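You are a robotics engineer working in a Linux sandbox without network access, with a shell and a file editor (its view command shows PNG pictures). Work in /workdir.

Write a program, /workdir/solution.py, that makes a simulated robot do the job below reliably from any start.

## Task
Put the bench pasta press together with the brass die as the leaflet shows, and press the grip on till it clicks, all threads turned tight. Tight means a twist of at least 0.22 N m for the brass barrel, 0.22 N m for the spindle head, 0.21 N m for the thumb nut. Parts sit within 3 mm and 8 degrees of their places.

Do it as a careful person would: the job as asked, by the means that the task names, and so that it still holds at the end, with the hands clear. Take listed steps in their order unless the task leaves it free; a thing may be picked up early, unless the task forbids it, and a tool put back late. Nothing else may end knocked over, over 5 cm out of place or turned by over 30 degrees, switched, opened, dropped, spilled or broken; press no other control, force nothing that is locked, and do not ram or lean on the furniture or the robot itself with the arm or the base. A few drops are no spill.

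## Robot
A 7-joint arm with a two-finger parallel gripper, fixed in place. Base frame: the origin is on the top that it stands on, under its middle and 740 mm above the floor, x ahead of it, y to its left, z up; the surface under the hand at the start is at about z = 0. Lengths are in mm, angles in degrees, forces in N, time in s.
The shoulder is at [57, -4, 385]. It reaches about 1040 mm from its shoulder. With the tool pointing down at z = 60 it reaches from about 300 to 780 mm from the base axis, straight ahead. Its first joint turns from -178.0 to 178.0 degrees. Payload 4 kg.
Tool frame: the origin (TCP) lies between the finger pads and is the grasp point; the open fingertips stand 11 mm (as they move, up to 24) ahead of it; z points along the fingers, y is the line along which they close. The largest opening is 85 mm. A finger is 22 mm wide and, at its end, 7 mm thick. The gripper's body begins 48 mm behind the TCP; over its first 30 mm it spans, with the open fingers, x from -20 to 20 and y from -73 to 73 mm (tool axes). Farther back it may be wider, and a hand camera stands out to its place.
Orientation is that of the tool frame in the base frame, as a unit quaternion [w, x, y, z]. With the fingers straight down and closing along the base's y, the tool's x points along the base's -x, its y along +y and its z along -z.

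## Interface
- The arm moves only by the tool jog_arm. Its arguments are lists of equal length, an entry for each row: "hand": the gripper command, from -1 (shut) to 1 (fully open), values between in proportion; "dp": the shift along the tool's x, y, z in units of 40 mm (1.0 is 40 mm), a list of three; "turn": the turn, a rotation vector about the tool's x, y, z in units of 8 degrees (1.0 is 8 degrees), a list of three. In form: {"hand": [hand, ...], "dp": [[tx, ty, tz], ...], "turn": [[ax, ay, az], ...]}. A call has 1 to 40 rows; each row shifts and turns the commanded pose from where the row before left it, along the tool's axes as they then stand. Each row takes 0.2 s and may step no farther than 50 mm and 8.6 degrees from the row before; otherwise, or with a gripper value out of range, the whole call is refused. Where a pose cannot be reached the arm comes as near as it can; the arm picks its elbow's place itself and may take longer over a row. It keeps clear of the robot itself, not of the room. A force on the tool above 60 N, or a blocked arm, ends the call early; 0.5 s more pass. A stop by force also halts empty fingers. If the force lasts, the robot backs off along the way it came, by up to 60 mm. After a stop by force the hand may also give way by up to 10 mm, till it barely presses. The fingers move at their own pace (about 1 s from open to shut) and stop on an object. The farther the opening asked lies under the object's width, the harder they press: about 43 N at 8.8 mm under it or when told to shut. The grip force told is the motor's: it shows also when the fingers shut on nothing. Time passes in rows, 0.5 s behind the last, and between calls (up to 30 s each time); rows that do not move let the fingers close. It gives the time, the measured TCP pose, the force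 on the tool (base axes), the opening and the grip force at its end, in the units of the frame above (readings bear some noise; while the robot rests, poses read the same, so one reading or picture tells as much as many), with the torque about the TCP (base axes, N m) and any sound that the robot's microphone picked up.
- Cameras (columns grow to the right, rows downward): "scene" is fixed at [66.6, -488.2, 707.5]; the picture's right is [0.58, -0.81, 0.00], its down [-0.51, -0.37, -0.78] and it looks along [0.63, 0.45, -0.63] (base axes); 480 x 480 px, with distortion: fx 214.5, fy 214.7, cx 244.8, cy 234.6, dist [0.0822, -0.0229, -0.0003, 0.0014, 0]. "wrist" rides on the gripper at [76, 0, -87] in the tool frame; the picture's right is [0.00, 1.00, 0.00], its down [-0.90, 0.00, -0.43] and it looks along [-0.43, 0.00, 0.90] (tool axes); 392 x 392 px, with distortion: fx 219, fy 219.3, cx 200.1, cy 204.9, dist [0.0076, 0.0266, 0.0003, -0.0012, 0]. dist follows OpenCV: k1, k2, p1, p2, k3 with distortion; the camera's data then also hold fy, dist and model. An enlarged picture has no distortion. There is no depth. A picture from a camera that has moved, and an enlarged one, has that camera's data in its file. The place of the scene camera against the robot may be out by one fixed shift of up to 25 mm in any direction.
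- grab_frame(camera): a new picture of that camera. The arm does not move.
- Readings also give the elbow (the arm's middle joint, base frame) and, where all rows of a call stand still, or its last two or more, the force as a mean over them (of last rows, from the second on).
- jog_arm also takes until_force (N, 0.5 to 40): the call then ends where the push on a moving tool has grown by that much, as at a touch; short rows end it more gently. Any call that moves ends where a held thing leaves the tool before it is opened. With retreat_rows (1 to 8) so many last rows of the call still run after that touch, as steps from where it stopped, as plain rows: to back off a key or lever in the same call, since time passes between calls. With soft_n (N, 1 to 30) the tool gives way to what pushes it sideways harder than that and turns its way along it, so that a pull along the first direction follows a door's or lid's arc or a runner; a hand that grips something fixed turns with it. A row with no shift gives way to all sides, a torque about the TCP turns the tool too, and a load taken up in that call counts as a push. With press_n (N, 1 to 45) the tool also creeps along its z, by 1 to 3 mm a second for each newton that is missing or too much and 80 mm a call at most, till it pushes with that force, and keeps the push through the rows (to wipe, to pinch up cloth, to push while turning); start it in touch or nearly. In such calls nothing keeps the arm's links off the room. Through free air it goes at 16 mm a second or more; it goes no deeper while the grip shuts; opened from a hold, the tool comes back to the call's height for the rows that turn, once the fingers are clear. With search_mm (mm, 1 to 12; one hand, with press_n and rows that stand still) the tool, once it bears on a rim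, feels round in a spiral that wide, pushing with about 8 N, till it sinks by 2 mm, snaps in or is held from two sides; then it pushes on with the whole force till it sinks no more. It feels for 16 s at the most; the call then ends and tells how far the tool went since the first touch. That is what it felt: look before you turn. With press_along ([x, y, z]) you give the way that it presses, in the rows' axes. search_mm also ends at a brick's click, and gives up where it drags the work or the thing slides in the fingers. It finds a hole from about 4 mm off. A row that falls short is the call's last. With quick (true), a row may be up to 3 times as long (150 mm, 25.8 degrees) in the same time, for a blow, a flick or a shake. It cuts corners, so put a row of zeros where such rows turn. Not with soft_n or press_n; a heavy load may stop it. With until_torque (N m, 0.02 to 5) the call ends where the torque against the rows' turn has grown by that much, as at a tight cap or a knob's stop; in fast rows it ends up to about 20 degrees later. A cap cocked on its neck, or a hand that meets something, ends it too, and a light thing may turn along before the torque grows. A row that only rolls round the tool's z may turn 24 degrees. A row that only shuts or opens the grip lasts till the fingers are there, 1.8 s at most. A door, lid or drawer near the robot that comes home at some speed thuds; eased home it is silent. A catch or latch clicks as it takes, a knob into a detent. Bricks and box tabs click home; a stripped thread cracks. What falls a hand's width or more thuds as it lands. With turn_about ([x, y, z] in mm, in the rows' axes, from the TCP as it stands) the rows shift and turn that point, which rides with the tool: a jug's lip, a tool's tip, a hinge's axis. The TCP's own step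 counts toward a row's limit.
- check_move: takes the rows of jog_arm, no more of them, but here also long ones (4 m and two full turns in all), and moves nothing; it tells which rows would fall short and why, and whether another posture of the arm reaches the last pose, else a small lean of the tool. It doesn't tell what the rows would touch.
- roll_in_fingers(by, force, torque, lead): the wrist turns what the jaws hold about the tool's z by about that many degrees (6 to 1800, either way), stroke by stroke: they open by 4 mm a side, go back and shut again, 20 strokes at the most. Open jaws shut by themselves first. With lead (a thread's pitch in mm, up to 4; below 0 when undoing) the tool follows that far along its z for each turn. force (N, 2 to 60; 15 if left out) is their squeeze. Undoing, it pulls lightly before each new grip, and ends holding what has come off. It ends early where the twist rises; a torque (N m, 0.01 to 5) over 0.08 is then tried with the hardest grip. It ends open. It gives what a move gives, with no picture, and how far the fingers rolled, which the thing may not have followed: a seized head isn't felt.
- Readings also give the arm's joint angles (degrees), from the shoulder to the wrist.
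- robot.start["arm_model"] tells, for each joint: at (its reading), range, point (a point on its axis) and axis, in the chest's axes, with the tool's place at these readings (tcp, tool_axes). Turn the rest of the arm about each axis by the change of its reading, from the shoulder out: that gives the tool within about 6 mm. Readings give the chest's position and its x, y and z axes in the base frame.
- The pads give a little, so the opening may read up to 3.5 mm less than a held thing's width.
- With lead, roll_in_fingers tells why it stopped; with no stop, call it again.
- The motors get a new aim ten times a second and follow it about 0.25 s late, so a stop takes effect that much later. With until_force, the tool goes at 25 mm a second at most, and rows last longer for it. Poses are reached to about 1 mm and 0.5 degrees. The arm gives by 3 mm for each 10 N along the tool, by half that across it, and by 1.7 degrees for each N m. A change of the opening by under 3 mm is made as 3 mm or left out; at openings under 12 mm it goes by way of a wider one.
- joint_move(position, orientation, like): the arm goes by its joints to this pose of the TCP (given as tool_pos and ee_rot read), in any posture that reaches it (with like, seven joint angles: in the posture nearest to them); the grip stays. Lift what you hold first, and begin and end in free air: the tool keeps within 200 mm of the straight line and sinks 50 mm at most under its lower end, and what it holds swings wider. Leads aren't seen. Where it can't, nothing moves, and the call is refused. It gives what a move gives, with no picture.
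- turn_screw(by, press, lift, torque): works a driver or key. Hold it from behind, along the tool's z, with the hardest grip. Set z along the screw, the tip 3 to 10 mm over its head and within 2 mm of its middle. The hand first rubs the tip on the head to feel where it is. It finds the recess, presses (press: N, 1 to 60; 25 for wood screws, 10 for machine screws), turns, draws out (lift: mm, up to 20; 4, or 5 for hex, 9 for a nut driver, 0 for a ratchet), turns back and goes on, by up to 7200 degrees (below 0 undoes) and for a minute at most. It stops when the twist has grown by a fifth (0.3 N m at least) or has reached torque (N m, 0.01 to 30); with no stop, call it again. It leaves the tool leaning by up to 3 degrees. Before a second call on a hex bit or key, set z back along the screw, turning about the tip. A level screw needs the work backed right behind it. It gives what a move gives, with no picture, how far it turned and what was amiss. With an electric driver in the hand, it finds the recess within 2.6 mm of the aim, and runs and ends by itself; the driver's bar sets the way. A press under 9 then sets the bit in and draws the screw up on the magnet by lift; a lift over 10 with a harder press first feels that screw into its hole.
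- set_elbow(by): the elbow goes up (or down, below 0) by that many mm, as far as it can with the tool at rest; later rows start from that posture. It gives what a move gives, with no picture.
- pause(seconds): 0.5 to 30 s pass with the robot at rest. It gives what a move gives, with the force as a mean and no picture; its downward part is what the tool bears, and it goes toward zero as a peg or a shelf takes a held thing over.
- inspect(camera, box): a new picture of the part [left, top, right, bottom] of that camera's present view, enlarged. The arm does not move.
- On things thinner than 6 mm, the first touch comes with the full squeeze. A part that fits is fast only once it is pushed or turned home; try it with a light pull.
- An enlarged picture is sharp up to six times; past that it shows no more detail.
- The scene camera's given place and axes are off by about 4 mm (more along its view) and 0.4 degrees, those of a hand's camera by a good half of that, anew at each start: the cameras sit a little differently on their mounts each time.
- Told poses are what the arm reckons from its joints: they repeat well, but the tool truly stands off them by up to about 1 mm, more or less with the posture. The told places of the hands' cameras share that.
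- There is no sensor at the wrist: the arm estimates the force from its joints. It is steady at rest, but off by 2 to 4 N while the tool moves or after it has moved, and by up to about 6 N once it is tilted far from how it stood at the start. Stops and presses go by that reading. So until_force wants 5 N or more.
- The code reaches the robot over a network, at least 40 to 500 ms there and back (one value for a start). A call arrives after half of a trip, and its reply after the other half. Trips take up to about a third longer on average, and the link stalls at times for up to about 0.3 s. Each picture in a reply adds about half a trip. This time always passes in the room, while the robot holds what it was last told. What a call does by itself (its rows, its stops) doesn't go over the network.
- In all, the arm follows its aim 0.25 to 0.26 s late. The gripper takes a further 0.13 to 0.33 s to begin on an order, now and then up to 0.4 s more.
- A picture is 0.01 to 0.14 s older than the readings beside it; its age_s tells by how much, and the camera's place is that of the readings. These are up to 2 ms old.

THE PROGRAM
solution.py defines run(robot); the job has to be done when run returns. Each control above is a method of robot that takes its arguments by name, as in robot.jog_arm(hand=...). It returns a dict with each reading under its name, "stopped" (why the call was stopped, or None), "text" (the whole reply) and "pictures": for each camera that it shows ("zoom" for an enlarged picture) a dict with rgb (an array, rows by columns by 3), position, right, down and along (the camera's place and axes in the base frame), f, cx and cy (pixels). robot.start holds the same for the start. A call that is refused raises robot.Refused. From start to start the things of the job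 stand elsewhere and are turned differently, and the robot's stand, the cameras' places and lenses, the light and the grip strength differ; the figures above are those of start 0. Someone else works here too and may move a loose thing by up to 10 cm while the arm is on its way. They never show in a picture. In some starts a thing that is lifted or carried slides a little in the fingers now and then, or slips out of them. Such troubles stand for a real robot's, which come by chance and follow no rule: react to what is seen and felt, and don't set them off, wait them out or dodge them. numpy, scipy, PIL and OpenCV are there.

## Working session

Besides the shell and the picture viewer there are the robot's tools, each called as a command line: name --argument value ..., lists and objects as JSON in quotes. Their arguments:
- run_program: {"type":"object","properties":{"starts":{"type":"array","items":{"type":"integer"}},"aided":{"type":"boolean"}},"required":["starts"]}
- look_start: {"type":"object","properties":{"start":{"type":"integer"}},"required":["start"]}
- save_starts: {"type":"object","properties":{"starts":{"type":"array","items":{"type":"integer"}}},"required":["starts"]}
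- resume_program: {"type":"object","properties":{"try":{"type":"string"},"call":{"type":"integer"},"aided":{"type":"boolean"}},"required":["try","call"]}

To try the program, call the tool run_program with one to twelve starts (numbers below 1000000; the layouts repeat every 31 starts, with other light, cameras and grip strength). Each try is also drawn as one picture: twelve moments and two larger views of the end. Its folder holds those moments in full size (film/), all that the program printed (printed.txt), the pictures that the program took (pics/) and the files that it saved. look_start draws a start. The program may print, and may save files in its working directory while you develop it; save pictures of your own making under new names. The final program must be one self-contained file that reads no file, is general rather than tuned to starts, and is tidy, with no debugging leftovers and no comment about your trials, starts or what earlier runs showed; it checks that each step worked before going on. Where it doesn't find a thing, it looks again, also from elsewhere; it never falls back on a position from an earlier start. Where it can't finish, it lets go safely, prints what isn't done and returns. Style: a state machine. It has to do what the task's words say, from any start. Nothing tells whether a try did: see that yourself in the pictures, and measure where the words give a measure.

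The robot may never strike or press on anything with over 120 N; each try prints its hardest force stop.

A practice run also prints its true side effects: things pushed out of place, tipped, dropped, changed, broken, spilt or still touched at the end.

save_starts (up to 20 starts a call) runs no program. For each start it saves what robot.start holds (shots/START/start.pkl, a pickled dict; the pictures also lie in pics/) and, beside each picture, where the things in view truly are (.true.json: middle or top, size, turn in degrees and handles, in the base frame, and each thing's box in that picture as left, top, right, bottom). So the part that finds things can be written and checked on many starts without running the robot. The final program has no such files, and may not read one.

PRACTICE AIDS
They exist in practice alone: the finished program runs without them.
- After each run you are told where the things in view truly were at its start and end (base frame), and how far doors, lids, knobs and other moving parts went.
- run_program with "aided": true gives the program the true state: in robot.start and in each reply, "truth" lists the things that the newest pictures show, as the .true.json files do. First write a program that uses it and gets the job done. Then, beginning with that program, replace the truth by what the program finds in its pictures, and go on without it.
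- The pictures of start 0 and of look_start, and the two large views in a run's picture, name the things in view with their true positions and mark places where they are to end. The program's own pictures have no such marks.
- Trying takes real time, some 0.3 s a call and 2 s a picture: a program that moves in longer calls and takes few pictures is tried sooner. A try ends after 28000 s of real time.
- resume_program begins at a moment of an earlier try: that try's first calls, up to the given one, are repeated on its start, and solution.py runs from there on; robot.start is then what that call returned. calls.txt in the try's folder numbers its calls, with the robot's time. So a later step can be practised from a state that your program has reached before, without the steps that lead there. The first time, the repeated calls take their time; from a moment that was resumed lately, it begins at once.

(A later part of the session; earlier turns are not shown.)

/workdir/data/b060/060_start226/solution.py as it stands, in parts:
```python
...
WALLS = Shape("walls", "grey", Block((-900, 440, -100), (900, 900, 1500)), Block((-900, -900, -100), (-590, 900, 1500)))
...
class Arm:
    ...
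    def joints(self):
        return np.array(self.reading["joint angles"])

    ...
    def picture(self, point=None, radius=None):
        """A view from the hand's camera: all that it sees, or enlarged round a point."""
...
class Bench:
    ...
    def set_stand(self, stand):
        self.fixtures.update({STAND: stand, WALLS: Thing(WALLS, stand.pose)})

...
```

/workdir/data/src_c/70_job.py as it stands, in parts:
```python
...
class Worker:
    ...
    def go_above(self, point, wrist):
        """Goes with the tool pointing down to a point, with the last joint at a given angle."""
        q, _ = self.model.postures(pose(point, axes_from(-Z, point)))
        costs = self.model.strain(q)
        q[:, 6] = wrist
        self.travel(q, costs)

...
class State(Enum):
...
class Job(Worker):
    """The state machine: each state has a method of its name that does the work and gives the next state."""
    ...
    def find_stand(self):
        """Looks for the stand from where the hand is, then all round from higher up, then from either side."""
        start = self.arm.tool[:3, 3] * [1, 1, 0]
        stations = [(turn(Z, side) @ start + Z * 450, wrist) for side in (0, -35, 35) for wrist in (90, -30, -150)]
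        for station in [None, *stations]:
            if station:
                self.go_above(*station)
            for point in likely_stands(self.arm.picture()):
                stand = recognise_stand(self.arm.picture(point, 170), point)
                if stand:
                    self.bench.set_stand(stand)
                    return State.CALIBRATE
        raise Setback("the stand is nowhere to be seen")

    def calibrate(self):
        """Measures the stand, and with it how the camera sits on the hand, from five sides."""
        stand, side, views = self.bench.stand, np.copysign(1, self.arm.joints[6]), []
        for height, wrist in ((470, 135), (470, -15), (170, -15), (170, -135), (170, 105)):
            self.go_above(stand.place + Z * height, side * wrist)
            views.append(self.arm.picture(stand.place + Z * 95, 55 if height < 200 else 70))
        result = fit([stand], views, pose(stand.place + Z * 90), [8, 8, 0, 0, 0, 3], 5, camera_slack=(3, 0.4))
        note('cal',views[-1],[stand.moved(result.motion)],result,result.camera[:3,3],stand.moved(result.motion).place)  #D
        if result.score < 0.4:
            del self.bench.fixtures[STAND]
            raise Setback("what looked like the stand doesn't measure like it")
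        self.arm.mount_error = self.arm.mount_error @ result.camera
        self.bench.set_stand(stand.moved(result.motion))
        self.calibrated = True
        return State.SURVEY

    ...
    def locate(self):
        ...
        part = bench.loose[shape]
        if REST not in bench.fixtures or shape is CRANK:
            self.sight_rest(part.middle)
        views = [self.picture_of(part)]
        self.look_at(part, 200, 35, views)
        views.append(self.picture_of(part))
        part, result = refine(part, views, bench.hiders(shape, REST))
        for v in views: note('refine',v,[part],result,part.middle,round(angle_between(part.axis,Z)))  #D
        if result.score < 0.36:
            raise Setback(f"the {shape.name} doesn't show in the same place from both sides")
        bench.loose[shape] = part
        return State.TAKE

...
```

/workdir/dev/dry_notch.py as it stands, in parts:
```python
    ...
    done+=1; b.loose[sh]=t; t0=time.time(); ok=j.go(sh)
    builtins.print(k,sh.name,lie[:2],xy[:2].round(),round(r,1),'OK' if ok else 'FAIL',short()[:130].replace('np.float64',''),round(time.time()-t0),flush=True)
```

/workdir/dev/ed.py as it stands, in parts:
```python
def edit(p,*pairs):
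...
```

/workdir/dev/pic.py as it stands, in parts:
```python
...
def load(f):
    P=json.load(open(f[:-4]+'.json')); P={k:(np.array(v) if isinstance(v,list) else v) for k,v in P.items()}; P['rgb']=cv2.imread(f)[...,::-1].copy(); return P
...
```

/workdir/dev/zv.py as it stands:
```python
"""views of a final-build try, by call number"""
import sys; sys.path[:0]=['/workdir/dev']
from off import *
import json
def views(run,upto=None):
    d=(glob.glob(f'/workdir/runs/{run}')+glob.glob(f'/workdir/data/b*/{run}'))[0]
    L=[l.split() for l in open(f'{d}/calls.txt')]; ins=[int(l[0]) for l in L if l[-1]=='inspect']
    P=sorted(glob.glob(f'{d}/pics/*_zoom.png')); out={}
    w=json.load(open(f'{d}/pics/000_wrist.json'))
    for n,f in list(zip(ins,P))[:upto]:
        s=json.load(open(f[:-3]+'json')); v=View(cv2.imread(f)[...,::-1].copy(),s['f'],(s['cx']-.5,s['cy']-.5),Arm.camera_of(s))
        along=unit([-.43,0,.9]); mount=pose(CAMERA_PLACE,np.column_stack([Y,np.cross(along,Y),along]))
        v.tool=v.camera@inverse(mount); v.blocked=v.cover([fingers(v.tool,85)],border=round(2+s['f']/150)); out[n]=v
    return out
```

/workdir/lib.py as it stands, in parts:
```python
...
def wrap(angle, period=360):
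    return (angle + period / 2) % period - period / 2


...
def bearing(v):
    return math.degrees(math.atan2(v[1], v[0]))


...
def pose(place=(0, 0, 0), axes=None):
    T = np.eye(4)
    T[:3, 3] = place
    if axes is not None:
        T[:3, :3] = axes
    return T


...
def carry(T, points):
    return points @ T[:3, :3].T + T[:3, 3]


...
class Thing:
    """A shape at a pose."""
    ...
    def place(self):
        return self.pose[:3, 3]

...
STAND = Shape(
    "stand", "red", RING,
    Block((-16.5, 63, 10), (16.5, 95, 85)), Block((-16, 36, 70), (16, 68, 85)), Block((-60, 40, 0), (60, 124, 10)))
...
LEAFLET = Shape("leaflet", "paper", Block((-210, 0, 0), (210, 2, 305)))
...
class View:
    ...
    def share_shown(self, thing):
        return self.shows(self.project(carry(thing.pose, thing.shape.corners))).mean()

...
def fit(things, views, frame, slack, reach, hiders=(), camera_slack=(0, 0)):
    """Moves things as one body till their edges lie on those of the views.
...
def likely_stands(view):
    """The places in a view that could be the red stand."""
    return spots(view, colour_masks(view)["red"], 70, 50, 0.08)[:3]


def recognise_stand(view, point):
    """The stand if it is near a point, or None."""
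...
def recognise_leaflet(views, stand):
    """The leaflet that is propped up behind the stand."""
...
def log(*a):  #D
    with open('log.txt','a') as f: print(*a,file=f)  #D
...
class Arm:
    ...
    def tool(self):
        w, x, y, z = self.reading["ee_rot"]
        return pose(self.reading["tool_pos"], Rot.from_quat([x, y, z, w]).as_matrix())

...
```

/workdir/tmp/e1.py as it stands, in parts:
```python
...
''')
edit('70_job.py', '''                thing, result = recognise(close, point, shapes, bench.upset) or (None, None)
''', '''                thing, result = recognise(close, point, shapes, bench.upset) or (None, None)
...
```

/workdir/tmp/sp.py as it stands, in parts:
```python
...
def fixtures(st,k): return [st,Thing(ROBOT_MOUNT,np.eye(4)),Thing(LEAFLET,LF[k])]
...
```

```bash
cd /workdir; cat > tmp/aud.py <<'EOF'
import sys; sys.path[:0]=['/workdir/dev']
from zv import *
import os
W=pickle.load(open('data/worlds.pkl','rb')); out={}
for d in sorted(glob.glob('runs/0[456]*_start*')):
    run=os.path.basename(d)
    if run[:3] not in ('046','049','052','054','057','058','059','060'): continue
    k=int(run.split('start')[1])%31; V=views(run,60); w=W[k]; true=Thing(STAND,w['stand'])
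    f0=json.load(open(f'{d}/pics/000_wrist.json'))['f']
    wide=[v for v in V.values() if v.focal<f0*1.05 and abs(v.tool[2,3]-470)<6 and math.dist(v.tool[:2,3],true.place[:2])<12][:4]
    ns=list(V); first=None
    for a,b in zip(ns,ns[1:]):
        if V[a].focal<f0*1.05 and V[b].focal>f0*1.05 and b==a+1:
            for p in likely_stands(V[a])[:1]: first=recognise_stand(V[b],p); sh=V[b].share_shown(true)
            if first: break
    s=f'{run} first shown {sh:.2f} err {first and round(wrap(bearing(first.pose[:3,0])-bearing(true.pose[:3,0])))} | over:'
    for v in wide[1:]:
        st=recognise_stand(v,true.place+Z*50)
        s+=f' {st and round(wrap(bearing(st.pose[:3,0])-bearing(true.pose[:3,0])),1)}'
        if st: s+=f'({fit([st],[v],pose(st.middle),[8,8,0,0,0,8],5).score:.2f},{v.share_shown(st):.2f})'
    s+=' | leaf:'
    for v in [wide[0]]+wide[2:]:
        lf=recognise_leaflet([v],true); tl=Thing(LEAFLET,w['leaflet']); r=fit([lf],[v],pose(lf.middle),[3,3,0,0,0,1],4,[true])
        s+=f' {np.abs(carry(lf.pose,LEAFLET.corners)-carry(tl.pose,LEAFLET.corners)).max():.0f}({r.score:.2f},{r.length:.0f})'
    print(s,flush=True)
EOF
timeout 560 python tmp/aud.py > tmp/aud.txt 2>&1; wc -l tmp/aud.txt; cut -c5- tmp/aud.txt | sed 's/start//; s/first shown//'
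```

```text
84 tmp/aud.txt
167  0.11 err 0 | over: -0.8(0.80,1.00) 0.0(0.83,1.00) -0.7(0.82,1.00) | leaf: 9(0.77,1345) 9(1.00,691) 8(1.00,545)
168  1.00 err -1 | over: -0.1(0.83,1.00) -0.7(0.81,1.00) -0.6(0.85,1.00) | leaf: 4(0.98,1161) 5(1.00,611) 8(1.00,482)
169  1.00 err 1 | over: 0.2(0.85,1.00) 0.3(0.81,1.00) 0.2(0.82,1.00) | leaf: 6(0.99,1404) 3(1.00,600) 2(1.00,533)
170  1.00 err 0 | over: -0.1(0.84,1.00) -0.4(0.78,1.00) -0.3(0.83,1.00) | leaf: 11(0.94,968) 5(1.00,847) 3(1.00,441)
171  0.96 err -1 | over: 0.9(0.84,1.00) 0.3(0.82,1.00) -0.3(0.84,1.00) | leaf: 8(0.89,906) 5(0.96,740) 3(1.00,444)
172  1.00 err 0 | over: 0.5(0.85,1.00) -0.0(0.79,1.00) -0.2(0.85,1.00) | leaf: 7(0.97,1612) 3(1.00,623) 3(1.00,632)
173  1.00 err 0 | over: 0.6(0.83,1.00) 1.5(0.86,1.00) 0.3(0.83,1.00) | leaf: 4(0.96,788) 11(1.00,525) 5(1.00,457)
174  0.86 err 0 | over: -0.5(0.84,1.00) -0.1(0.79,1.00) 0.1(0.84,1.00) | leaf: 6(0.94,1383) 2(1.00,735) 4(1.00,465)
175  1.00 err 0 | over: -0.3(0.82,1.00) 0.2(0.79,1.00) 0.0(0.84,1.00) | leaf: 10(0.81,1113) 8(1.00,641) 5(1.00,491)
177  0.40 err 1 | over: -0.4(0.86,1.00) 0.3(0.80,1.00) -0.1(0.86,1.00) | leaf: 2(0.98,1428) 1(1.00,826) 1(1.00,459)
178  1.00 err 0 | over: 0.1(0.84,1.00) -0.1(0.82,1.00) -0.3(0.83,1.00) | leaf: 5(0.99,1351) 4(0.98,913) 5(1.00,539)
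179  0.82 err -1 | over: 0.2(0.82,1.00) -0.2(0.81,1.00) -0.4(0.83,1.00) | leaf: 5(0.99,991) 3(0.98,891) 4(1.00,452)
180  1.00 err 0 | over: 0.7(0.86,1.00) 0.2(0.83,1.00) -0.0(0.83,1.00) | leaf: 1(1.00,887) 3(1.00,858) 3(1.00,443)
181  1.00 err 0 | over: 0.8(0.84,1.00) 0.3(0.83,1.00) -0.1(0.87,1.00) | leaf: 2(1.00,1094) 3(1.00,623) 1(1.00,470)
182  0.28 err 31 | over: -0.3(0.79,1.00) -0.2(0.85,1.00) -0.5(0.81,1.00) | leaf: 8(0.83,1258) 2(1.00,590) 2(1.00,525)
183  0.00 err None | over: 0.3(0.80,1.00) 0.1(0.77,1.00) -0.2(0.82,1.00) | leaf: 3(1.00,1346) 4(1.00,622) 4(1.00,516)
184  0.98 err 0 | over: -0.4(0.84,1.00) 0.4(0.86,1.00) -0.1(0.85,1.00) | leaf: 4(1.00,1527) 5(1.00,564) 4(1.00,589)
185  1.00 err 0 | over: 0.5(0.84,1.00) 0.4(0.84,1.00) 0.6(0.82,1.00) | leaf: 3(0.99,1267) 5(1.00,671) 4(1.00,624)
186  0.77 err 1 | over: 1.6(0.82,1.00) 0.8(0.82,1.00) 0.4(0.82,1.00) | leaf: 8(0.99,1401) 4(1.00,894) 4(1.00,515)
187  0.86 err 0 | over: 0.8(0.86,1.00) 0.4(0.81,1.00) -0.1(0.86,1.00) | leaf: 6(1.00,1283) 4(1.00,713) 4(1.00,522)
188  0.69 err 0 | over: 0.6(0.84,1.00) 0.1(0.81,1.00) -0.1(0.87,1.00) | leaf: 5(1.00,1243) 5(1.00,755) 4(1.00,487)
189  1.00 err 0 | over: -0.3(0.81,1.00) 0.0(0.78,1.00) -0.2(0.83,1.00) | leaf: 5(0.99,777) 3(1.00,817) 3(1.00,417)
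190  1.00 err 0 | over: 0.5(0.77,1.00) -0.2(0.77,1.00) -0.2(0.80,1.00) | leaf: 4(0.98,937) 3(0.97,728) 8(1.00,431)
191  1.00 err 0 | over: 0.2(0.84,1.00) 0.3(0.82,1.00) 0.2(0.85,1.00) | leaf: 11(0.85,1358) 4(1.00,553) 3(1.00,561)
168  1.00 err -1 | over: 0.1(0.83,1.00) -0.7(0.80,1.00) -0.6(0.85,1.00) | leaf: 4(1.00,1162) 5(1.00,627) 8(1.00,475)
175  1.00 err 0 | over: -0.2(0.84,1.00) 0.3(0.81,1.00) 0.0(0.84,1.00) | leaf: 10(0.78,1195) 8(1.00,642) 5(1.00,491)
180  1.00 err 0 | over: 0.6(0.84,1.00) 0.1(0.83,1.00) 0.0(0.85,1.00) | leaf: 1(1.00,900) 3(1.00,857) 3(1.00,442)
184  0.98 err 0 | over: -0.4(0.84,1.00) 0.3(0.87,1.00) -0.1(0.85,1.00) | leaf: 4(1.00,1482) 5(1.00,558) 3(1.00,582)
189  1.00 err 0 | over: -0.2(0.80,1.00) 0.1(0.78,1.00) -0.3(0.83,1.00) | leaf: 5(0.99,752) 3(0.99,805) 3(1.00,417)
190  1.00 err 0 | over: 0.3(0.77,1.00) -0.2(0.77,1.00) -0.2(0.80,1.00) | leaf: 3(0.99,949) 3(0.99,727) 8(1.00,430)
192  0.42 err 1 | over: 0.6(0.85,1.00) 0.2(0.81,1.00) 0.3(0.87,1.00) | leaf: 6(0.97,1326) 3(1.00,578) 2(1.00,539)
193  1.00 err 1 | over: -0.3(0.85,1.00) 0.5(0.84,1.00) 0.2(0.85,1.00) | leaf: 4(1.00,1462) 4(1.00,640) 2(1.00,509)
194  0.95 err 0 | over: -0.3(0.82,1.00) -0.3(0.80,1.00) -0.6(0.85,1.00) | leaf: 6(1.00,941) 3(1.00,718) 6(1.00,437)
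195  0.02 err 0 | over: -0.4(0.85,1.00) 0.1(0.80,1.00) -0.0(0.84,1.00) | leaf: 6(0.94,1374) 4(1.00,558) 5(0.96,623)
196  1.00 err 0 | over: 0.6(0.85,1.00) -0.3(0.81,1.00) -0.6(0.83,1.00) | leaf: 4(0.95,1267) 7(0.98,847) 9(1.00,511)
197  1.00 err 0 | over: 0.1(0.81,1.00) -0.3(0.78,1.00) -0.7(0.84,1.00) | leaf: 2(0.87,1227) 3(1.00,630) 5(1.00,492)
198  0.99 err 0 | over: 0.2(0.82,1.00) -0.3(0.83,1.00) -0.7(0.81,1.00) | leaf: 4(0.97,1527) 7(1.00,692) 6(1.00,546)
199  0.98 err 0 | over: -1.2(0.85,1.00) -0.5(0.82,1.00) -0.8(0.85,1.00) | leaf: 5(0.86,1109) 3(1.00,619) 6(1.00,485)
200  1.00 err 1 | over: 0.4(0.86,1.00) 0.6(0.83,1.00) 0.1(0.83,1.00) | leaf: 4(0.97,1348) 3(1.00,602) 4(1.00,554)
201  0.76 err -1 | over: -0.1(0.83,1.00) -0.3(0.80,1.00) -0.5(0.85,1.00) | leaf: 3(1.00,913) 2(0.89,854) 2(1.00,442)
202  0.00 err None | over: 1.0(0.83,1.00) 0.1(0.82,1.00) 0.1(0.85,1.00) | leaf: 3(1.00,939) 3(1.00,738) 4(1.00,435)
203  1.00 err 0 | over: 0.1(0.78,1.00) 0.0(0.77,1.00) -0.3(0.82,1.00) | leaf: 6(0.82,1598) 4(1.00,633) 2(1.00,628)
31  1.00 err 0 | over: 1.0(0.85,1.00) 0.2(0.84,1.00) 0.3(0.86,1.00) | leaf: 3(0.92,1433) 3(0.89,877) 6(1.00,532)
33  0.70 err 1 | over: 1.2(0.83,1.00) 0.3(0.80,1.00) -0.0(0.84,1.00) | leaf: 15(0.68,1230) 6(1.00,759) 4(1.00,491)
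34  0.75 err 0 | over: 0.6(0.86,1.00) 0.1(0.83,1.00) 0.2(0.86,1.00) | leaf: 4(1.00,809) 4(1.00,802) 4(1.00,406)
36  0.55 err 1 | over: -0.3(0.86,1.00) 0.1(0.81,1.00) 0.1(0.85,1.00) | leaf: 4(1.00,1031) 2(1.00,553) 4(0.99,560)
37  1.00 err 0 | over: 0.4(0.84,1.00) 0.5(0.79,1.00) 0.3(0.84,1.00) | leaf: 4(0.94,1263) 4(1.00,577) 7(1.00,531)
39  0.96 err 0 | over: 0.6(0.83,1.00) 0.0(0.81,1.00) -0.4(0.84,1.00) | leaf: 5(0.97,929) 3(1.00,728) 7(1.00,439)
40  0.98 err 0 | over: 0.9(0.83,1.00) 0.1(0.80,1.00) -0.0(0.82,1.00) | leaf: 4(1.00,1403) 5(1.00,567) 5(1.00,621)
42  0.33 err 0 | over: -0.6(0.86,1.00) -0.3(0.81,1.00) -0.3(0.85,1.00) | leaf: 4(1.00,1181) 2(1.00,630) 4(1.00,486)
43  1.00 err 0 | over: -0.1(0.86,1.00) 0.8(0.85,1.00) 0.1(0.84,1.00) | leaf: 2(0.99,1345) 2(1.00,682) 1(1.00,545)
46  1.00 err 0 | over: 0.1(0.84,1.00) -0.1(0.81,1.00) -0.3(0.84,1.00) | leaf: 4(1.00,947) 3(1.00,846) 3(1.00,442)
47  0.00 err None | over: 0.5(0.86,1.00) -0.0(0.85,1.00) 0.0(0.87,1.00) | leaf: 4(1.00,928) 5(0.95,740) 2(1.00,433)
49  1.00 err 1 | over: 0.1(0.81,1.00) 1.5(0.83,1.00) 0.5(0.80,1.00) | leaf: 5(1.00,1272) 5(1.00,539) 4(1.00,442)
40  0.98 err 0 | over: 0.8(0.84,1.00) 0.2(0.80,1.00) -0.0(0.85,1.00) | leaf: 4(0.99,1403) 4(1.00,565) 5(1.00,621)
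41  0.77 err 0 | over: 0.3(0.84,1.00) -0.2(0.80,1.00) -0.5(0.84,1.00) | leaf: 7(0.97,1282) 1(0.98,842) 7(1.00,538)
44  1.00 err 0 | over: 0.0(0.81,1.00) 0.0(0.78,1.00) -0.3(0.82,1.00) | leaf: 2(0.99,1139) 3(1.00,611) 4(1.00,468)
45  0.71 err 1 | over: 0.4(0.83,1.00) 0.6(0.80,1.00) 0.2(0.84,1.00) | leaf: 4(0.97,1393) 2(1.00,596) 2(1.00,551)
48  0.23 err 0 | over: 0.5(0.83,1.00) -0.0(0.80,1.00) -0.4(0.85,1.00) | leaf: 4(0.94,1588) 6(1.00,636) 5(1.00,638)
50  1.00 err 0 | over: 0.2(0.83,1.00) 0.6(0.79,1.00) -0.1(0.84,1.00) | leaf: 5(1.00,1062) 8(0.98,735) 7(1.00,467)
204  0.62 err 0 | over: -0.4(0.82,1.00) 1.3(0.86,1.00) 0.0(0.82,1.00) | leaf: 3(0.98,1203) 5(1.00,531) 2(1.00,440)
205  0.33 err 0 | over: 0.6(0.79,1.00) 0.2(0.77,1.00) 0.2(0.81,1.00) | leaf: 12(0.88,1127) 4(1.00,736) 4(1.00,465)
206  0.27 err 0 | over: 0.4(0.87,1.00) 0.1(0.83,1.00) -0.1(0.87,1.00) | leaf: 4(1.00,1225) 2(1.00,637) 2(1.00,489)
207  0.95 err 0 | over: -0.5(0.85,1.00) 0.1(0.81,1.00) -0.2(0.85,1.00) | leaf: 3(1.00,1235) 2(1.00,691) 2(1.00,523)
208  1.00 err 1 | over: 1.1(0.82,1.00) 0.5(0.83,1.00) 0.2(0.86,1.00) | leaf: 4(0.98,1000) 5(1.00,829) 3(1.00,460)
209  1.00 err 0 | over: 0.8(0.84,1.00) 0.3(0.79,1.00) 0.1(0.83,1.00) | leaf: 7(0.94,1368) 3(0.91,911) 5(1.00,536)
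210  0.13 err 1 | over: 0.1(0.83,1.00) 0.3(0.81,1.00) -0.1(0.83,1.00) | leaf: 2(0.91,1534) 3(1.00,891) 4(1.00,458)
211  0.11 err 0 | over: 0.9(0.83,1.00) -0.1(0.81,1.00) -0.1(0.80,1.00) | leaf: 3(0.99,923) 6(0.98,856) 6(1.00,434)
212  1.00 err 0 | over: 0.1(0.85,1.00) 0.2(0.82,1.00) 0.1(0.88,1.00) | leaf: 1(1.00,1070) 3(1.00,623) 2(1.00,471)
213  0.49 err 1 | over: -0.1(0.84,1.00) -0.6(0.80,1.00) -0.5(0.86,1.00) | leaf: 4(0.99,1018) 3(1.00,862) 2(1.00,435)
214  1.00 err 0 | over: 0.6(0.85,1.00) 0.1(0.83,1.00) -0.3(0.85,1.00) | leaf: 6(1.00,1292) 5(1.00,624) 7(1.00,527)
215  1.00 err 0 | over: -0.8(0.84,1.00) 0.0(0.85,1.00) -0.3(0.85,1.00) | leaf: 6(1.00,1484) 4(1.00,562) 4(1.00,587)
216  1.00 err 0 | over: 1.1(0.83,1.00) 0.2(0.82,1.00) 0.2(0.82,1.00) | leaf: 2(1.00,1432) 2(1.00,680) 5(1.00,619)
217  1.00 err 0 | over: 0.7(0.82,1.00) 0.5(0.80,1.00) 0.2(0.84,1.00) | leaf: 0(0.99,1407) 3(0.99,862) 3(1.00,542)
218  0.96 err 0 | over: -0.2(0.83,1.00) 0.1(0.82,1.00) -0.2(0.83,1.00) | leaf: 2(0.98,1312) 2(1.00,711) 3(1.00,513)
219  1.00 err 0 | over: 0.1(0.85,1.00) 0.1(0.80,1.00) -0.2(0.85,1.00) | leaf: 7(0.99,1193) 4(0.99,772) 7(1.00,500)
220  0.97 err 0 | over: 0.1(0.87,1.00) 0.1(0.81,1.00) -0.1(0.84,1.00) | leaf: 2(1.00,798) 2(1.00,809) 2(1.00,421)
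221  0.47 err 0 | over: -0.1(0.81,1.00) -0.1(0.78,1.00) -0.3(0.83,1.00) | leaf: 6(1.00,1006) 2(1.00,726) 3(1.00,451)
222  0.65 err 0 | over: 0.2(0.82,1.00) 0.1(0.76,1.00) -0.6(0.82,1.00) | leaf: 3(0.99,1303) 3(1.00,554) 5(1.00,562)
223  0.60 err 1 | over: 0.3(0.85,1.00) 0.3(0.80,1.00) 0.3(0.83,1.00) | leaf: 6(1.00,1288) 6(1.00,580) 4(1.00,525)
224  0.53 err 0 | over: -0.4(0.79,1.00) -0.1(0.79,1.00) -0.2(0.80,1.00) | leaf: 6(0.98,1462) 6(1.00,636) 3(1.00,518)
225  1.00 err 0 | over: 0.3(0.84,1.00) -0.1(0.83,1.00) -0.3(0.84,1.00) | leaf: 1(1.00,963) 1(1.00,717) 4(1.00,436)
226  0.09 err 113 | over: 0.1(0.85,1.00) -0.2(0.87,1.00) 0.2(0.86,1.00) | leaf: 3(1.00,525) 3(1.00,610) 7(0.99,1443)
227  1.00 err 0 | over: -0.0(0.85,1.00) -0.2(0.81,1.00) -0.5(0.84,1.00) | leaf: 6(1.00,1278) 4(1.00,841) 3(1.00,520)
```

```bash
cd /workdir; for f in runs/*/log.txt; do n=$(grep -c "SETBACK.*same place" $f); [ $n -gt 0 ] && echo "$f $n $(tail -1 $(dirname $f)/printed.txt | cut -c1-70)"; done; echo; grep -l "SETBACK.*\(blocked\|passed its limit\)" runs/*/log.txt; echo; cat runs/0[345]*/log.txt | grep "^SETBACK" | sed 's/;.*//; s/\(brass die\|brass barrel\|piston\|spindle head\|crank arm\|thumb nut\|wooden grip\)/X/; s/[0-9]* N.*//' | sort | uniq -c | sort -rn
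```

```text
runs/032_start35/log.txt 1 Not done: thumb nut, wooden grip; there is no free way for the arm.
runs/043_start1/log.txt 1 Not done: thumb nut, wooden grip; the thumb nut is no longer where it 
runs/044_start22/log.txt 1 The press is together: its threads are tight and the grip has clicked 
runs/057_start33/log.txt 1 Not done: brass barrel, piston, spindle head, crank arm, thumb nut, wo
runs/058_start45/log.txt 1 The press is together: its threads are tight and the grip has clicked 
runs/058_start50/log.txt 2 Not done: thumb nut, wooden grip; the thumb nut can't be reached.

runs/044_start10/log.txt
runs/044_start19/log.txt
runs/044_start24/log.txt
runs/044_start3/log.txt
runs/044_start8/log.txt

    308 SETBACK DROP
    212 SETBACK the X is not on the press
    146 SETBACK the X is nowhere on the table
    102 SETBACK the X can't be reached
     74 SETBACK the X is no longer where it was
     67 SETBACK the X has been moved
     64 SETBACK the crank rest is not where it stood
     63 SETBACK the arm was stopped on its way: the held thing left the tool
     63 SETBACK the X has left the fingers
     30 SETBACK there is no free way for the arm
     21 SETBACK the fingers did not get hold of the X
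     16 SETBACK the X doesn't show where it should be
     15 SETBACK the X did not come away
     12 SETBACK there is no free way to the X
     12 SETBACK the X did not go on
      7 SETBACK the grip did not click
      7 SETBACK the X doesn't show in the same place from both sides
      6 SETBACK the X doesn't show in the fingers
      4 SETBACK the arm was stopped on its way: the force on the tool passed its limit at 
      3 SETBACK the blue die is not where it stood
      3 SETBACK the X can't be set down as it is held
      1 SETBACK the crank rest has left the fingers
      1 SETBACK the arm was stopped on its way: the arm was blocked (hand on something outside)
```

```bash
cd /workdir; cat > tmp/e3.py <<'EOF'
import sys; sys.path.insert(0,'dev')
from ed import edit
edit('70_job.py', '''        """Looks for the stand from where the hand is, then all round from higher up, then from either side."""
''', '''        """Looks for the stand from where the hand is, then all round from higher up, then from either side.

        It counts as found once all of it shows from overhead: its round ring alone doesn't tell how it is turned.
        """
''', '''                stand = recognise_stand(self.arm.picture(point, 170), point)
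                if stand:
                    self.bench.set_stand(stand)
                    return State.CALIBRATE
''', '''                if glimpse := recognise_stand(self.arm.picture(point, 170), point):
                    self.go_above(glimpse.place + Z * 470, np.copysign(135, self.arm.joints[6]))
                    view = self.arm.picture(glimpse.place + Z * 50, 170)
                    stand = recognise_stand(view, glimpse.place + Z * 50)
                    log('stand',glimpse.place,round(bearing(glimpse.pose[:3,0])),stand and (stand.place,round(bearing(stand.pose[:3,0]),1),view.share_shown(stand),fit([stand],[view],pose(stand.middle),[8,8,0,0,0,8],5).score))  #D
                    if stand and view.share_shown(stand) > 0.9:
                        self.bench.set_stand(stand)
                        return State.CALIBRATE
''', '''            del self.bench.fixtures[STAND]
''', '''            del self.bench.fixtures[STAND], self.bench.fixtures[WALLS]
''', '''        if result.score < 0.36:
''', '''        if result.score < 0.36:
            bench.missed.append(part)
''')
EOF
python tmp/e3.py; dev/build.sh; cat > dev/t_stand.py <<'EOF'


def run(robot):
    job = Job(robot)
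    job.find_stand(); job.calibrate()
    s = job.bench.stand
    print('stand', s.place[:2].round(), round(bearing(s.pose[:3, 0]), 1), [l for l in open('log.txt') if l.startswith('stand')])
EOF
cat src/55_debug.py | head -5 | cut -c1-200; dev/build.sh dev/t_stand.py; python - <<'EOF'
import pickle,numpy as np,math
W=pickle.load(open('/workdir/data/worlds.pkl','rb'))
for s in (226,182,195,183,202,47,210,211,167,48,206,215):
    T=W[s%31]['stand']; print(s,T[:2,3].round(),round(math.degrees(math.atan2(T[1,0],T[0,0]))),end=' | ')
EOF
```

```text
import pickle, os  #D
def note(tag,view,things,result,*more):  #D
    log(tag,view.n,things[-1].shape.name,'score',round(result.score,2),'len',round(result.length),*more)  #D
    os.makedirs('dbg',exist_ok=True)  #D
    im=np.ascontiguousarray((255*(view.rgb[...,::-1]/255.)**.8).astype('u1')); im[view.blocked>0]//=2  #D
226 [389. 299.] 0 | 182 [390. 300.] 0 | 195 [389. 299.] 0 | 183 [291. 301.] 0 | 202 [390. 200.] 0 | 47 [390. 200.] 0 | 210 [453. -29.] -45 | 211 [417.   7.] -45 | 167 [573. 149.] -135 | 48 [ 418. -135.] -45 | 206 [347.   7.] -45 | 215 [ 501. -219.] 135 | 
```

run_program --starts '[226,182,195,183,202,47,210,211]'

```text
start 226: the program crashed; ended at 43 s after 14 calls; force stops 0; side effects: none; picture: runs/061_start226/film.png
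truly, at the start (base frame, mm): brass die middle [254.0, 367.0, 9.0], turned 159.0 degrees; piston middle [244.0, 197.0, 21.0], turned -134.0 degrees; crank arm middle [647.0, 315.0, 23.0], turned 172.0 degrees; brass barrel middle [358.0, 39.0, 33.0], turned 120.0 degrees; spindle head middle [487.0, 254.0, 19.0], turned -174.0 degrees; thumb nut middle [350.0, 258.0, 10.0], turned 49.0 degrees; wooden grip middle [753.0, 279.0, 13.0], turned 140.0 degrees; crank rest middle [602.0, 299.0, 6.0], turned -38.0 degrees
truly, at the end (base frame, mm): brass die middle [254.0, 367.0, 9.0], turned 159.0 degrees; piston middle [244.0, 197.0, 21.0], turned -134.0 degrees; crank arm middle [647.0, 315.0, 23.0], turned 172.0 degrees; brass barrel middle [358.0, 39.0, 33.0], turned 120.0 degrees; spindle head middle [487.0, 254.0, 19.0], turned -174.0 degrees; thumb nut middle [350.0, 258.0, 10.0], turned 49.0 degrees; wooden grip middle [753.0, 279.0, 13.0], turned 140.0 degrees; crank rest middle [602.0, 299.0, 6.0], turned -38.0 degrees; leaflet middle [488.0, 555.0, 133.0], turned -11.0 degrees; blue die middle [120.0, 210.0, 9.0], turned 0.0 degrees
Traceback (most recent call last):
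  File "solution.py", line 2496, in run
    job.find_stand(); job.calibrate()
                      ~~~~~~~~~~~~~^^
  File "solution.py", line 2119, in calibrate
    note('cal',views[-1],[stand.moved(result.motion)],result,result.camera[:3,3],stand.moved(result.motion).place)  #D
    ~~~~^^^^^^^^^^^^^^^^^^^^^^^^^^^^^^^^^^^^^^^^^^^^^^^^^^^^^^^^^^^^^^^^^^^^^^^^^^^^^^^^^^^^^^^^^^^^^^^^^^^^^^^^^^
  File "solution.py", line 1289, in note
    pickle.dump(dict(png=cv2.imencode('.png',view.rgb)[1],focal=view.focal,centre=view.centre,camera=view.camera,blocked=np.packbits(view.blocked),tool=view.tool,opening=view.opening,things=[(t.shape.name,t.pose) for t in things],world=[(t.shape.name,t.pose) for t in JOB[0].bench.things()],held=JOB[0].held and (JOB[0].held.shape.name,JOB[0].held.pose,JOB[0].held_width)),open(f'dbg/{view.n:03d}_{tag}.pkl','wb'))  #D
                                                                                                                                                                                                                                                                            ~~~^^^
IndexError: list index out of range

start 182: the program crashed; ended at 44 s after 17 calls; force stops 0; side effects: none; picture: runs/061_start182/film.png
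truly, at the start (base frame, mm): brass die middle [97.0, 302.0, 9.0], turned -136.0 degrees; piston middle [293.0, 225.0, 21.0], turned 135.0 degrees; crank arm middle [474.0, 187.0, 26.0], turned -146.0 degrees; brass barrel middle [260.0, 345.0, 33.0], turned 117.0 degrees; spindle head middle [644.0, 339.0, 19.0], turned -14.0 degrees; thumb nut middle [492.0, 360.0, 10.0], turned -130.0 degrees; wooden grip middle [651.0, 230.0, 13.0], turned -81.0 degrees; crank rest middle [467.0, 166.0, 6.0], turned 8.0 degrees
truly, at the end (base frame, mm): brass die middle [97.0, 302.0, 9.0], turned -136.0 degrees; piston middle [293.0, 225.0, 21.0], turned 135.0 degrees; crank arm middle [474.0, 187.0, 26.0], turned -146.0 degrees; brass barrel middle [260.0, 345.0, 33.0], turned 117.0 degrees; spindle head middle [644.0, 339.0, 19.0], turned -14.0 degrees; thumb nut middle [492.0, 360.0, 10.0], turned -130.0 degrees; wooden grip middle [651.0, 230.0, 13.0], turned -81.0 degrees; crank rest middle [467.0, 166.0, 6.0], turned 8.0 degrees; leaflet middle [270.0, 586.0, 133.0], turned 0.0 degrees; blue die middle [120.0, 210.0, 9.0], turned 0.0 degrees
Traceback (most recent call last):
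  File "solution.py", line 2496, in run
    job.find_stand(); job.calibrate()
                      ~~~~~~~~~~~~~^^
  File "solution.py", line 2119, in calibrate
    note('cal',views[-1],[stand.moved(result.motion)],result,result.camera[:3,3],stand.moved(result.motion).place)  #D
    ~~~~^^^^^^^^^^^^^^^^^^^^^^^^^^^^^^^^^^^^^^^^^^^^^^^^^^^^^^^^^^^^^^^^^^^^^^^^^^^^^^^^^^^^^^^^^^^^^^^^^^^^^^^^^^
  File "solution.py", line 1289, in note
    pickle.dump(dict(png=cv2.imencode('.png',view.rgb)[1],focal=view.focal,centre=view.centre,camera=view.camera,blocked=np.packbits(view.blocked),tool=view.tool,opening=view.opening,things=[(t.shape.name,t.pose) for t in things],world=[(t.shape.name,t.pose) for t in JOB[0].bench.things()],held=JOB[0].held and (JOB[0].held.shape.name,JOB[0].held.pose,JOB[0].held_width)),open(f'dbg/{view.n:03d}_{tag}.pkl','wb'))  #D
                                                                                                                                                                                                                                                                            ~~~^^^
IndexError: list index out of range

start 195: the program crashed; ended at 53 s after 20 calls; force stops 0; side effects: none; picture: runs/061_start195/film.png
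truly, at the start (base frame, mm): brass die middle [254.0, 367.0, 9.0], turned 159.0 degrees; piston middle [244.0, 197.0, 21.0], turned -134.0 degrees; crank arm middle [647.0, 315.0, 23.0], turned 172.0 degrees; brass barrel middle [358.0, 39.0, 33.0], turned 120.0 degrees; spindle head middle [487.0, 254.0, 19.0], turned -174.0 degrees; thumb nut middle [350.0, 258.0, 10.0], turned 49.0 degrees; wooden grip middle [753.0, 279.0, 13.0], turned 140.0 degrees
truly, at the end (base frame, mm): brass die middle [254.0, 367.0, 9.0], turned 159.0 degrees; piston middle [244.0, 197.0, 21.0], turned -134.0 degrees; crank arm middle [647.0, 315.0, 23.0], turned 172.0 degrees; brass barrel middle [358.0, 39.0, 33.0], turned 120.0 degrees; spindle head middle [487.0, 254.0, 19.0], turned -174.0 degrees; thumb nut middle [350.0, 258.0, 10.0], turned 49.0 degrees; wooden grip middle [753.0, 279.0, 13.0], turned 140.0 degrees; crank rest middle [602.0, 299.0, 6.0], turned -38.0 degrees; leaflet middle [488.0, 555.0, 133.0], turned -11.0 degrees; blue die middle [120.0, 210.0, 9.0], turned 0.0 degrees
Traceback (most recent call last):
  File "solution.py", line 2496, in run
    job.find_stand(); job.calibrate()
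                      ~~~~~~~~~~~~~^^
  File "solution.py", line 2119, in calibrate
    note('cal',views[-1],[stand.moved(result.motion)],result,result.camera[:3,3],stand.moved(result.motion).place)  #D
    ~~~~^^^^^^^^^^^^^^^^^^^^^^^^^^^^^^^^^^^^^^^^^^^^^^^^^^^^^^^^^^^^^^^^^^^^^^^^^^^^^^^^^^^^^^^^^^^^^^^^^^^^^^^^^^
  File "solution.py", line 1289, in note
    pickle.dump(dict(png=cv2.imencode('.png',view.rgb)[1],focal=view.focal,centre=view.centre,camera=view.camera,blocked=np.packbits(view.blocked),tool=view.tool,opening=view.opening,things=[(t.shape.name,t.pose) for t in things],world=[(t.shape.name,t.pose) for t in JOB[0].bench.things()],held=JOB[0].held and (JOB[0].held.shape.name,JOB[0].held.pose,JOB[0].held_width)),open(f'dbg/{view.n:03d}_{tag}.pkl','wb'))  #D
                                                                                                                                                                                                                                                                            ~~~^^^
IndexError: list index out of range

start 183: the program crashed; ended at 38 s after 15 calls; force stops 0; side effects: none; picture: runs/061_start183/film.png
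truly, at the start (base frame, mm): brass die middle [153.0, 304.0, 9.0], turned 19.0 degrees; piston middle [18.0, 345.0, 21.0], turned -2.0 degrees; crank arm middle [498.0, 311.0, 14.0], turned 171.0 degrees; brass barrel middle [329.0, 186.0, 33.0], turned -78.0 degrees; spindle head middle [647.0, 232.0, 19.0], turned -143.0 degrees; thumb nut middle [563.0, 251.0, 10.0], turned 7.0 degrees; wooden grip middle [438.0, 106.0, 13.0], turned 20.0 degrees; leaflet middle [302.0, 593.0, 133.0], turned 3.0 degrees
truly, at the end (base frame, mm): brass die middle [153.0, 304.0, 9.0], turned 19.0 degrees; piston middle [18.0, 345.0, 21.0], turned -2.0 degrees; crank arm middle [498.0, 311.0, 14.0], turned 171.0 degrees; brass barrel middle [329.0, 186.0, 33.0], turned -78.0 degrees; spindle head middle [647.0, 232.0, 19.0], turned -143.0 degrees; thumb nut middle [563.0, 251.0, 10.0], turned 7.0 degrees; wooden grip middle [438.0, 106.0, 13.0], turned 20.0 degrees; crank rest middle [492.0, 215.0, 6.0], turned 0.0 degrees; leaflet middle [302.0, 593.0, 133.0], turned 3.0 degrees; blue die middle [20.0, 210.0, 9.0], turned 0.0 degrees
Traceback (most recent call last):
  File "solution.py", line 2496, in run
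    job.find_stand(); job.calibrate()
                      ~~~~~~~~~~~~~^^
  File "solution.py", line 2119, in calibrate
    note('cal',views[-1],[stand.moved(result.motion)],result,result.camera[:3,3],stand.moved(result.motion).place)  #D
    ~~~~^^^^^^^^^^^^^^^^^^^^^^^^^^^^^^^^^^^^^^^^^^^^^^^^^^^^^^^^^^^^^^^^^^^^^^^^^^^^^^^^^^^^^^^^^^^^^^^^^^^^^^^^^^
  File "solution.py", line 1289, in note
    pickle.dump(dict(png=cv2.imencode('.png',view.rgb)[1],focal=view.focal,centre=view.centre,camera=view.camera,blocked=np.packbits(view.blocked),tool=view.tool,opening=view.opening,things=[(t.shape.name,t.pose) for t in things],world=[(t.shape.name,t.pose) for t in JOB[0].bench.things()],held=JOB[0].held and (JOB[0].held.shape.name,JOB[0].held.pose,JOB[0].held_width)),open(f'dbg/{view.n:03d}_{tag}.pkl','wb'))  #D
                                                                                                                                                                                                                                                                            ~~~^^^
IndexError: list index out of range

start 202: the program crashed; ended at 37 s after 15 calls; force stops 0; side effects: none; picture: runs/061_start202/film.png
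truly, at the start (base frame, mm): brass die middle [303.0, 49.0, 9.0], turned 124.0 degrees; piston middle [193.0, 328.0, 21.0], turned -47.0 degrees; crank arm middle [480.0, 175.0, 14.0], turned 107.0 degrees; brass barrel middle [257.0, 174.0, 33.0], turned -12.0 degrees; spindle head middle [659.0, 260.0, 19.0], turned 5.0 degrees; thumb nut middle [650.0, -33.0, 10.0], turned -155.0 degrees; wooden grip middle [484.0, 351.0, 13.0], turned 71.0 degrees; leaflet middle [333.0, 510.0, 133.0], turned 2.0 degrees; blue die middle [120.0, 110.0, 9.0], turned 0.0 degrees
truly, at the end (base frame, mm): brass die middle [303.0, 49.0, 9.0], turned 124.0 degrees; piston middle [193.0, 328.0, 21.0], turned -47.0 degrees; crank arm middle [480.0, 175.0, 14.0], turned 107.0 degrees; brass barrel middle [257.0, 174.0, 33.0], turned -12.0 degrees; spindle head middle [659.0, 260.0, 19.0], turned 5.0 degrees; thumb nut middle [650.0, -33.0, 10.0], turned -155.0 degrees; wooden grip middle [484.0, 351.0, 13.0], turned 71.0 degrees; crank rest middle [592.0, 115.0, 6.0], turned 0.0 degrees; leaflet middle [333.0, 510.0, 133.0], turned 2.0 degrees; blue die middle [120.0, 110.0, 9.0], turned 0.0 degrees
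Traceback (most recent call last):
  File "solution.py", line 2496, in run
    job.find_stand(); job.calibrate()
                      ~~~~~~~~~~~~~^^
  File "solution.py", line 2119, in calibrate
    note('cal',views[-1],[stand.moved(result.motion)],result,result.camera[:3,3],stand.moved(result.motion).place)  #D
    ~~~~^^^^^^^^^^^^^^^^^^^^^^^^^^^^^^^^^^^^^^^^^^^^^^^^^^^^^^^^^^^^^^^^^^^^^^^^^^^^^^^^^^^^^^^^^^^^^^^^^^^^^^^^^^
  File "solution.py", line 1289, in note
    pickle.dump(dict(png=cv2.imencode('.png',view.rgb)[1],focal=view.focal,centre=view.centre,camera=view.camera,blocked=np.packbits(view.blocked),tool=view.tool,opening=view.opening,things=[(t.shape.name,t.pose) for t in things],world=[(t.shape.name,t.pose) for t in JOB[0].bench.things()],held=JOB[0].held and (JOB[0].held.shape.name,JOB[0].held.pose,JOB[0].held_width)),open(f'dbg/{view.n:03d}_{tag}.pkl','wb'))  #D
                                                                                                                                                                                                                                                                            ~~~^^^
IndexError: list index out of range

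start 47: the program crashed; ended at 40 s after 15 calls; force stops 0; side effects: none; picture: runs/061_start47/film.png
truly, at the start (base frame, mm): brass die middle [303.0, 49.0, 9.0], turned 124.0 degrees; piston middle [193.0, 328.0, 21.0], turned -47.0 degrees; crank arm middle [480.0, 175.0, 14.0], turned 107.0 degrees; brass barrel middle [257.0, 174.0, 33.0], turned -12.0 degrees; spindle head middle [659.0, 260.0, 19.0], turned 5.0 degrees; thumb nut middle [650.0, -33.0, 10.0], turned -155.0 degrees; wooden grip middle [484.0, 350.0, 13.0], turned 71.0 degrees; leaflet middle [333.0, 510.0, 133.0], turned 2.0 degrees
truly, at the end (base frame, mm): brass die middle [303.0, 49.0, 9.0], turned 124.0 degrees; piston middle [193.0, 328.0, 21.0], turned -47.0 degrees; crank arm middle [480.0, 175.0, 14.0], turned 107.0 degrees; brass barrel middle [257.0, 174.0, 33.0], turned -12.0 degrees; spindle head middle [659.0, 260.0, 19.0], turned 5.0 degrees; thumb nut middle [650.0, -33.0, 10.0], turned -155.0 degrees; wooden grip middle [484.0, 350.0, 13.0], turned 71.0 degrees; crank rest middle [592.0, 115.0, 6.0], turned 0.0 degrees; leaflet middle [333.0, 510.0, 133.0], turned 2.0 degrees; blue die middle [120.0, 110.0, 9.0], turned 0.0 degrees
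Traceback (most recent call last):
  File "solution.py", line 2496, in run
    job.find_stand(); job.calibrate()
                      ~~~~~~~~~~~~~^^
  File "solution.py", line 2119, in calibrate
    note('cal',views[-1],[stand.moved(result.motion)],result,result.camera[:3,3],stand.moved(result.motion).place)  #D
    ~~~~^^^^^^^^^^^^^^^^^^^^^^^^^^^^^^^^^^^^^^^^^^^^^^^^^^^^^^^^^^^^^^^^^^^^^^^^^^^^^^^^^^^^^^^^^^^^^^^^^^^^^^^^^^
  File "solution.py", line 1289, in note
    pickle.dump(dict(png=cv2.imencode('.png',view.rgb)[1],focal=view.focal,centre=view.centre,camera=view.camera,blocked=np.packbits(view.blocked),tool=view.tool,opening=view.opening,things=[(t.shape.name,t.pose) for t in things],world=[(t.shape.name,t.pose) for t in JOB[0].bench.things()],held=JOB[0].held and (JOB[0].held.shape.name,JOB[0].held.pose,JOB[0].held_width)),open(f'dbg/{view.n:03d}_{tag}.pkl','wb'))  #D
                                                                                                                                                                                                                                                                            ~~~^^^
IndexError: list index out of range

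start 210: the program crashed; ended at 64 s after 22 calls; force stops 0; side effects: none; picture: runs/061_start210/film.png
truly, at the start (base frame, mm): brass die middle [271.0, -138.0, 9.0], turned 131.0 degrees; piston middle [229.0, 180.0, 21.0], turned -62.0 degrees; crank arm middle [566.0, -37.0, 14.0], turned -134.0 degrees; brass barrel middle [423.0, 93.0, 33.0], turned -99.0 degrees; spindle head middle [386.0, -68.0, 19.0], turned 131.0 degrees; thumb nut middle [583.0, -297.0, 10.0], turned 82.0 degrees; wooden grip middle [561.0, -403.0, 13.0], turned 148.0 degrees; crank rest middle [535.0, -231.0, 6.0], turned -45.0 degrees
truly, at the end (base frame, mm): brass die middle [271.0, -138.0, 9.0], turned 131.0 degrees; piston middle [229.0, 180.0, 21.0], turned -62.0 degrees; crank arm middle [566.0, -37.0, 14.0], turned -134.0 degrees; brass barrel middle [423.0, 93.0, 33.0], turned -99.0 degrees; spindle head middle [386.0, -68.0, 19.0], turned 131.0 degrees; thumb nut middle [583.0, -297.0, 10.0], turned 82.0 degrees; wooden grip middle [561.0, -403.0, 13.0], turned 148.0 degrees; crank rest middle [535.0, -231.0, 6.0], turned -45.0 degrees; leaflet middle [573.0, 249.0, 133.0], turned -44.0 degrees; blue die middle [198.0, 99.0, 9.0], turned -45.0 degrees
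Traceback (most recent call last):
  File "solution.py", line 2496, in run
    job.find_stand(); job.calibrate()
                      ~~~~~~~~~~~~~^^
  File "solution.py", line 2119, in calibrate
    note('cal',views[-1],[stand.moved(result.motion)],result,result.camera[:3,3],stand.moved(result.motion).place)  #D
    ~~~~^^^^^^^^^^^^^^^^^^^^^^^^^^^^^^^^^^^^^^^^^^^^^^^^^^^^^^^^^^^^^^^^^^^^^^^^^^^^^^^^^^^^^^^^^^^^^^^^^^^^^^^^^^
  File "solution.py", line 1289, in note
    pickle.dump(dict(png=cv2.imencode('.png',view.rgb)[1],focal=view.focal,centre=view.centre,camera=view.camera,blocked=np.packbits(view.blocked),tool=view.tool,opening=view.opening,things=[(t.shape.name,t.pose) for t in things],world=[(t.shape.name,t.pose) for t in JOB[0].bench.things()],held=JOB[0].held and (JOB[0].held.shape.name,JOB[0].held.pose,JOB[0].held_width)),open(f'dbg/{view.n:03d}_{tag}.pkl','wb'))  #D
                                                                                                                                                                                                                                                                            ~~~^^^
IndexError: list index out of range

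start 211: the program crashed; ended at 37 s after 14 calls; force stops 0; side effects: none; picture: runs/061_start211/film.png
truly, at the start (base frame, mm): brass die middle [216.0, 339.0, 9.0], turned -122.0 degrees; piston middle [311.0, -105.0, 21.0], turned 141.0 degrees; crank arm middle [568.0, -133.0, 14.0], turned 45.0 degrees; brass barrel middle [362.0, -7.0, 33.0], turned 84.0 degrees; spindle head middle [440.0, -103.0, 19.0], turned -147.0 degrees; thumb nut middle [618.0, -267.0, 10.0], turned -31.0 degrees; wooden grip middle [713.0, -249.0, 13.0], turned 132.0 degrees; leaflet middle [558.0, 284.0, 133.0], turned -47.0 degrees
truly, at the end (base frame, mm): brass die middle [216.0, 339.0, 9.0], turned -122.0 degrees; piston middle [311.0, -105.0, 21.0], turned 141.0 degrees; crank arm middle [568.0, -133.0, 14.0], turned 45.0 degrees; brass barrel middle [362.0, -7.0, 33.0], turned 84.0 degrees; spindle head middle [440.0, -103.0, 19.0], turned -147.0 degrees; thumb nut middle [618.0, -267.0, 10.0], turned -31.0 degrees; wooden grip middle [713.0, -249.0, 13.0], turned 132.0 degrees; crank rest middle [500.0, -196.0, 6.0], turned -45.0 degrees; leaflet middle [558.0, 284.0, 133.0], turned -47.0 degrees; blue die middle [163.0, 134.0, 9.0], turned -45.0 degrees
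Traceback (most recent call last):
  File "solution.py", line 2496, in run
    job.find_stand(); job.calibrate()
                      ~~~~~~~~~~~~~^^
  File "solution.py", line 2119, in calibrate
    note('cal',views[-1],[stand.moved(result.motion)],result,result.camera[:3,3],stand.moved(result.motion).place)  #D
    ~~~~^^^^^^^^^^^^^^^^^^^^^^^^^^^^^^^^^^^^^^^^^^^^^^^^^^^^^^^^^^^^^^^^^^^^^^^^^^^^^^^^^^^^^^^^^^^^^^^^^^^^^^^^^^
  File "solution.py", line 1289, in note
    pickle.dump(dict(png=cv2.imencode('.png',view.rgb)[1],focal=view.focal,centre=view.centre,camera=view.camera,blocked=np.packbits(view.blocked),tool=view.tool,opening=view.opening,things=[(t.shape.name,t.pose) for t in things],world=[(t.shape.name,t.pose) for t in JOB[0].bench.things()],held=JOB[0].held and (JOB[0].held.shape.name,JOB[0].held.pose,JOB[0].held_width)),open(f'dbg/{view.n:03d}_{tag}.pkl','wb'))  #D
                                                                                                                                                                                                                                                                            ~~~^^^
IndexError: list index out of range
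```

```bash
cd /workdir; cp data/final_c.py solution.py; grep -H "^stand\|^cal" runs/061_*/log.txt | sed 's/runs.061_start//; s/.log.txt//; s/np.float64//g; s/array//' | cut -c1-150
```

```text
182:stand [391.3 299.7  -0. ] 32 (([389.5, 300.8,  -0. ]), -0.5, (1.0), 0.7334887318704757)
182:cal 17 stand score 0.63 len 7965 [-0.2  1.2 -6. ] [390.  300.5  -0. ]
183:stand [291.5 300.4  -0. ] 0 (([291.6, 299.9,   0. ]), -0.1, (1.0), 0.789340307082473)
183:cal 15 stand score 0.66 len 7879 [-0.9 -1.5 -3.7] [290.1 299.3   0. ]
195:stand [387.6 300.6  -0. ] 1 (([388.8, 298.7,  -0. ]), 0.1, (1.0), 0.817479889085593)
195:cal 20 stand score 0.68 len 7495 [-0.6 -0.6  3.6] [389.6 299.2  -0. ]
202:stand [388.9 202.1  -0. ] 0 (([388.9, 201.8,  -0. ]), 0.1, (1.0), 0.8405284752161124)
202:cal 15 stand score 0.66 len 7889 [-0.9 -0.6  0.3] [389.2 200.5  -0. ]
210:stand [451.7 -33.5  -0. ] -54 (([456.1, -27.3,  -0. ]), -45.1, (1.0), 0.8264496162335466)
210:cal 22 stand score 0.7 len 7815 [ 0.7  1.3 -5.5] [453.3 -27.7  -0. ]
211:stand [416.4   6.   -0. ] -45 (([418.4,  10.2,  -0. ]), -44.6, (1.0), 0.7496194286846906)
211:cal 14 stand score 0.64 len 7760 [-0.  -1.9  4.5] [417.8   7.4  -0. ]
226:stand [393.5 298.8  -0. ] 113 (([393. , 298.7,  -0. ]), -0.3, (1.0), 0.8389676651104858)
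226:cal 14 stand score 0.74 len 7841 [ 0.9 -1.4 -1.8] [390.8 300.1  -0. ]
47:stand [391.9 195.5   0. ] 0 (([389.5, 198.4,  -0. ]), 0.0, (1.0), 0.85709868796516)
47:cal 15 stand score 0.74 len 7756 [-0.5 -0.6  3.1] [389.8 199.6  -0. ]
```

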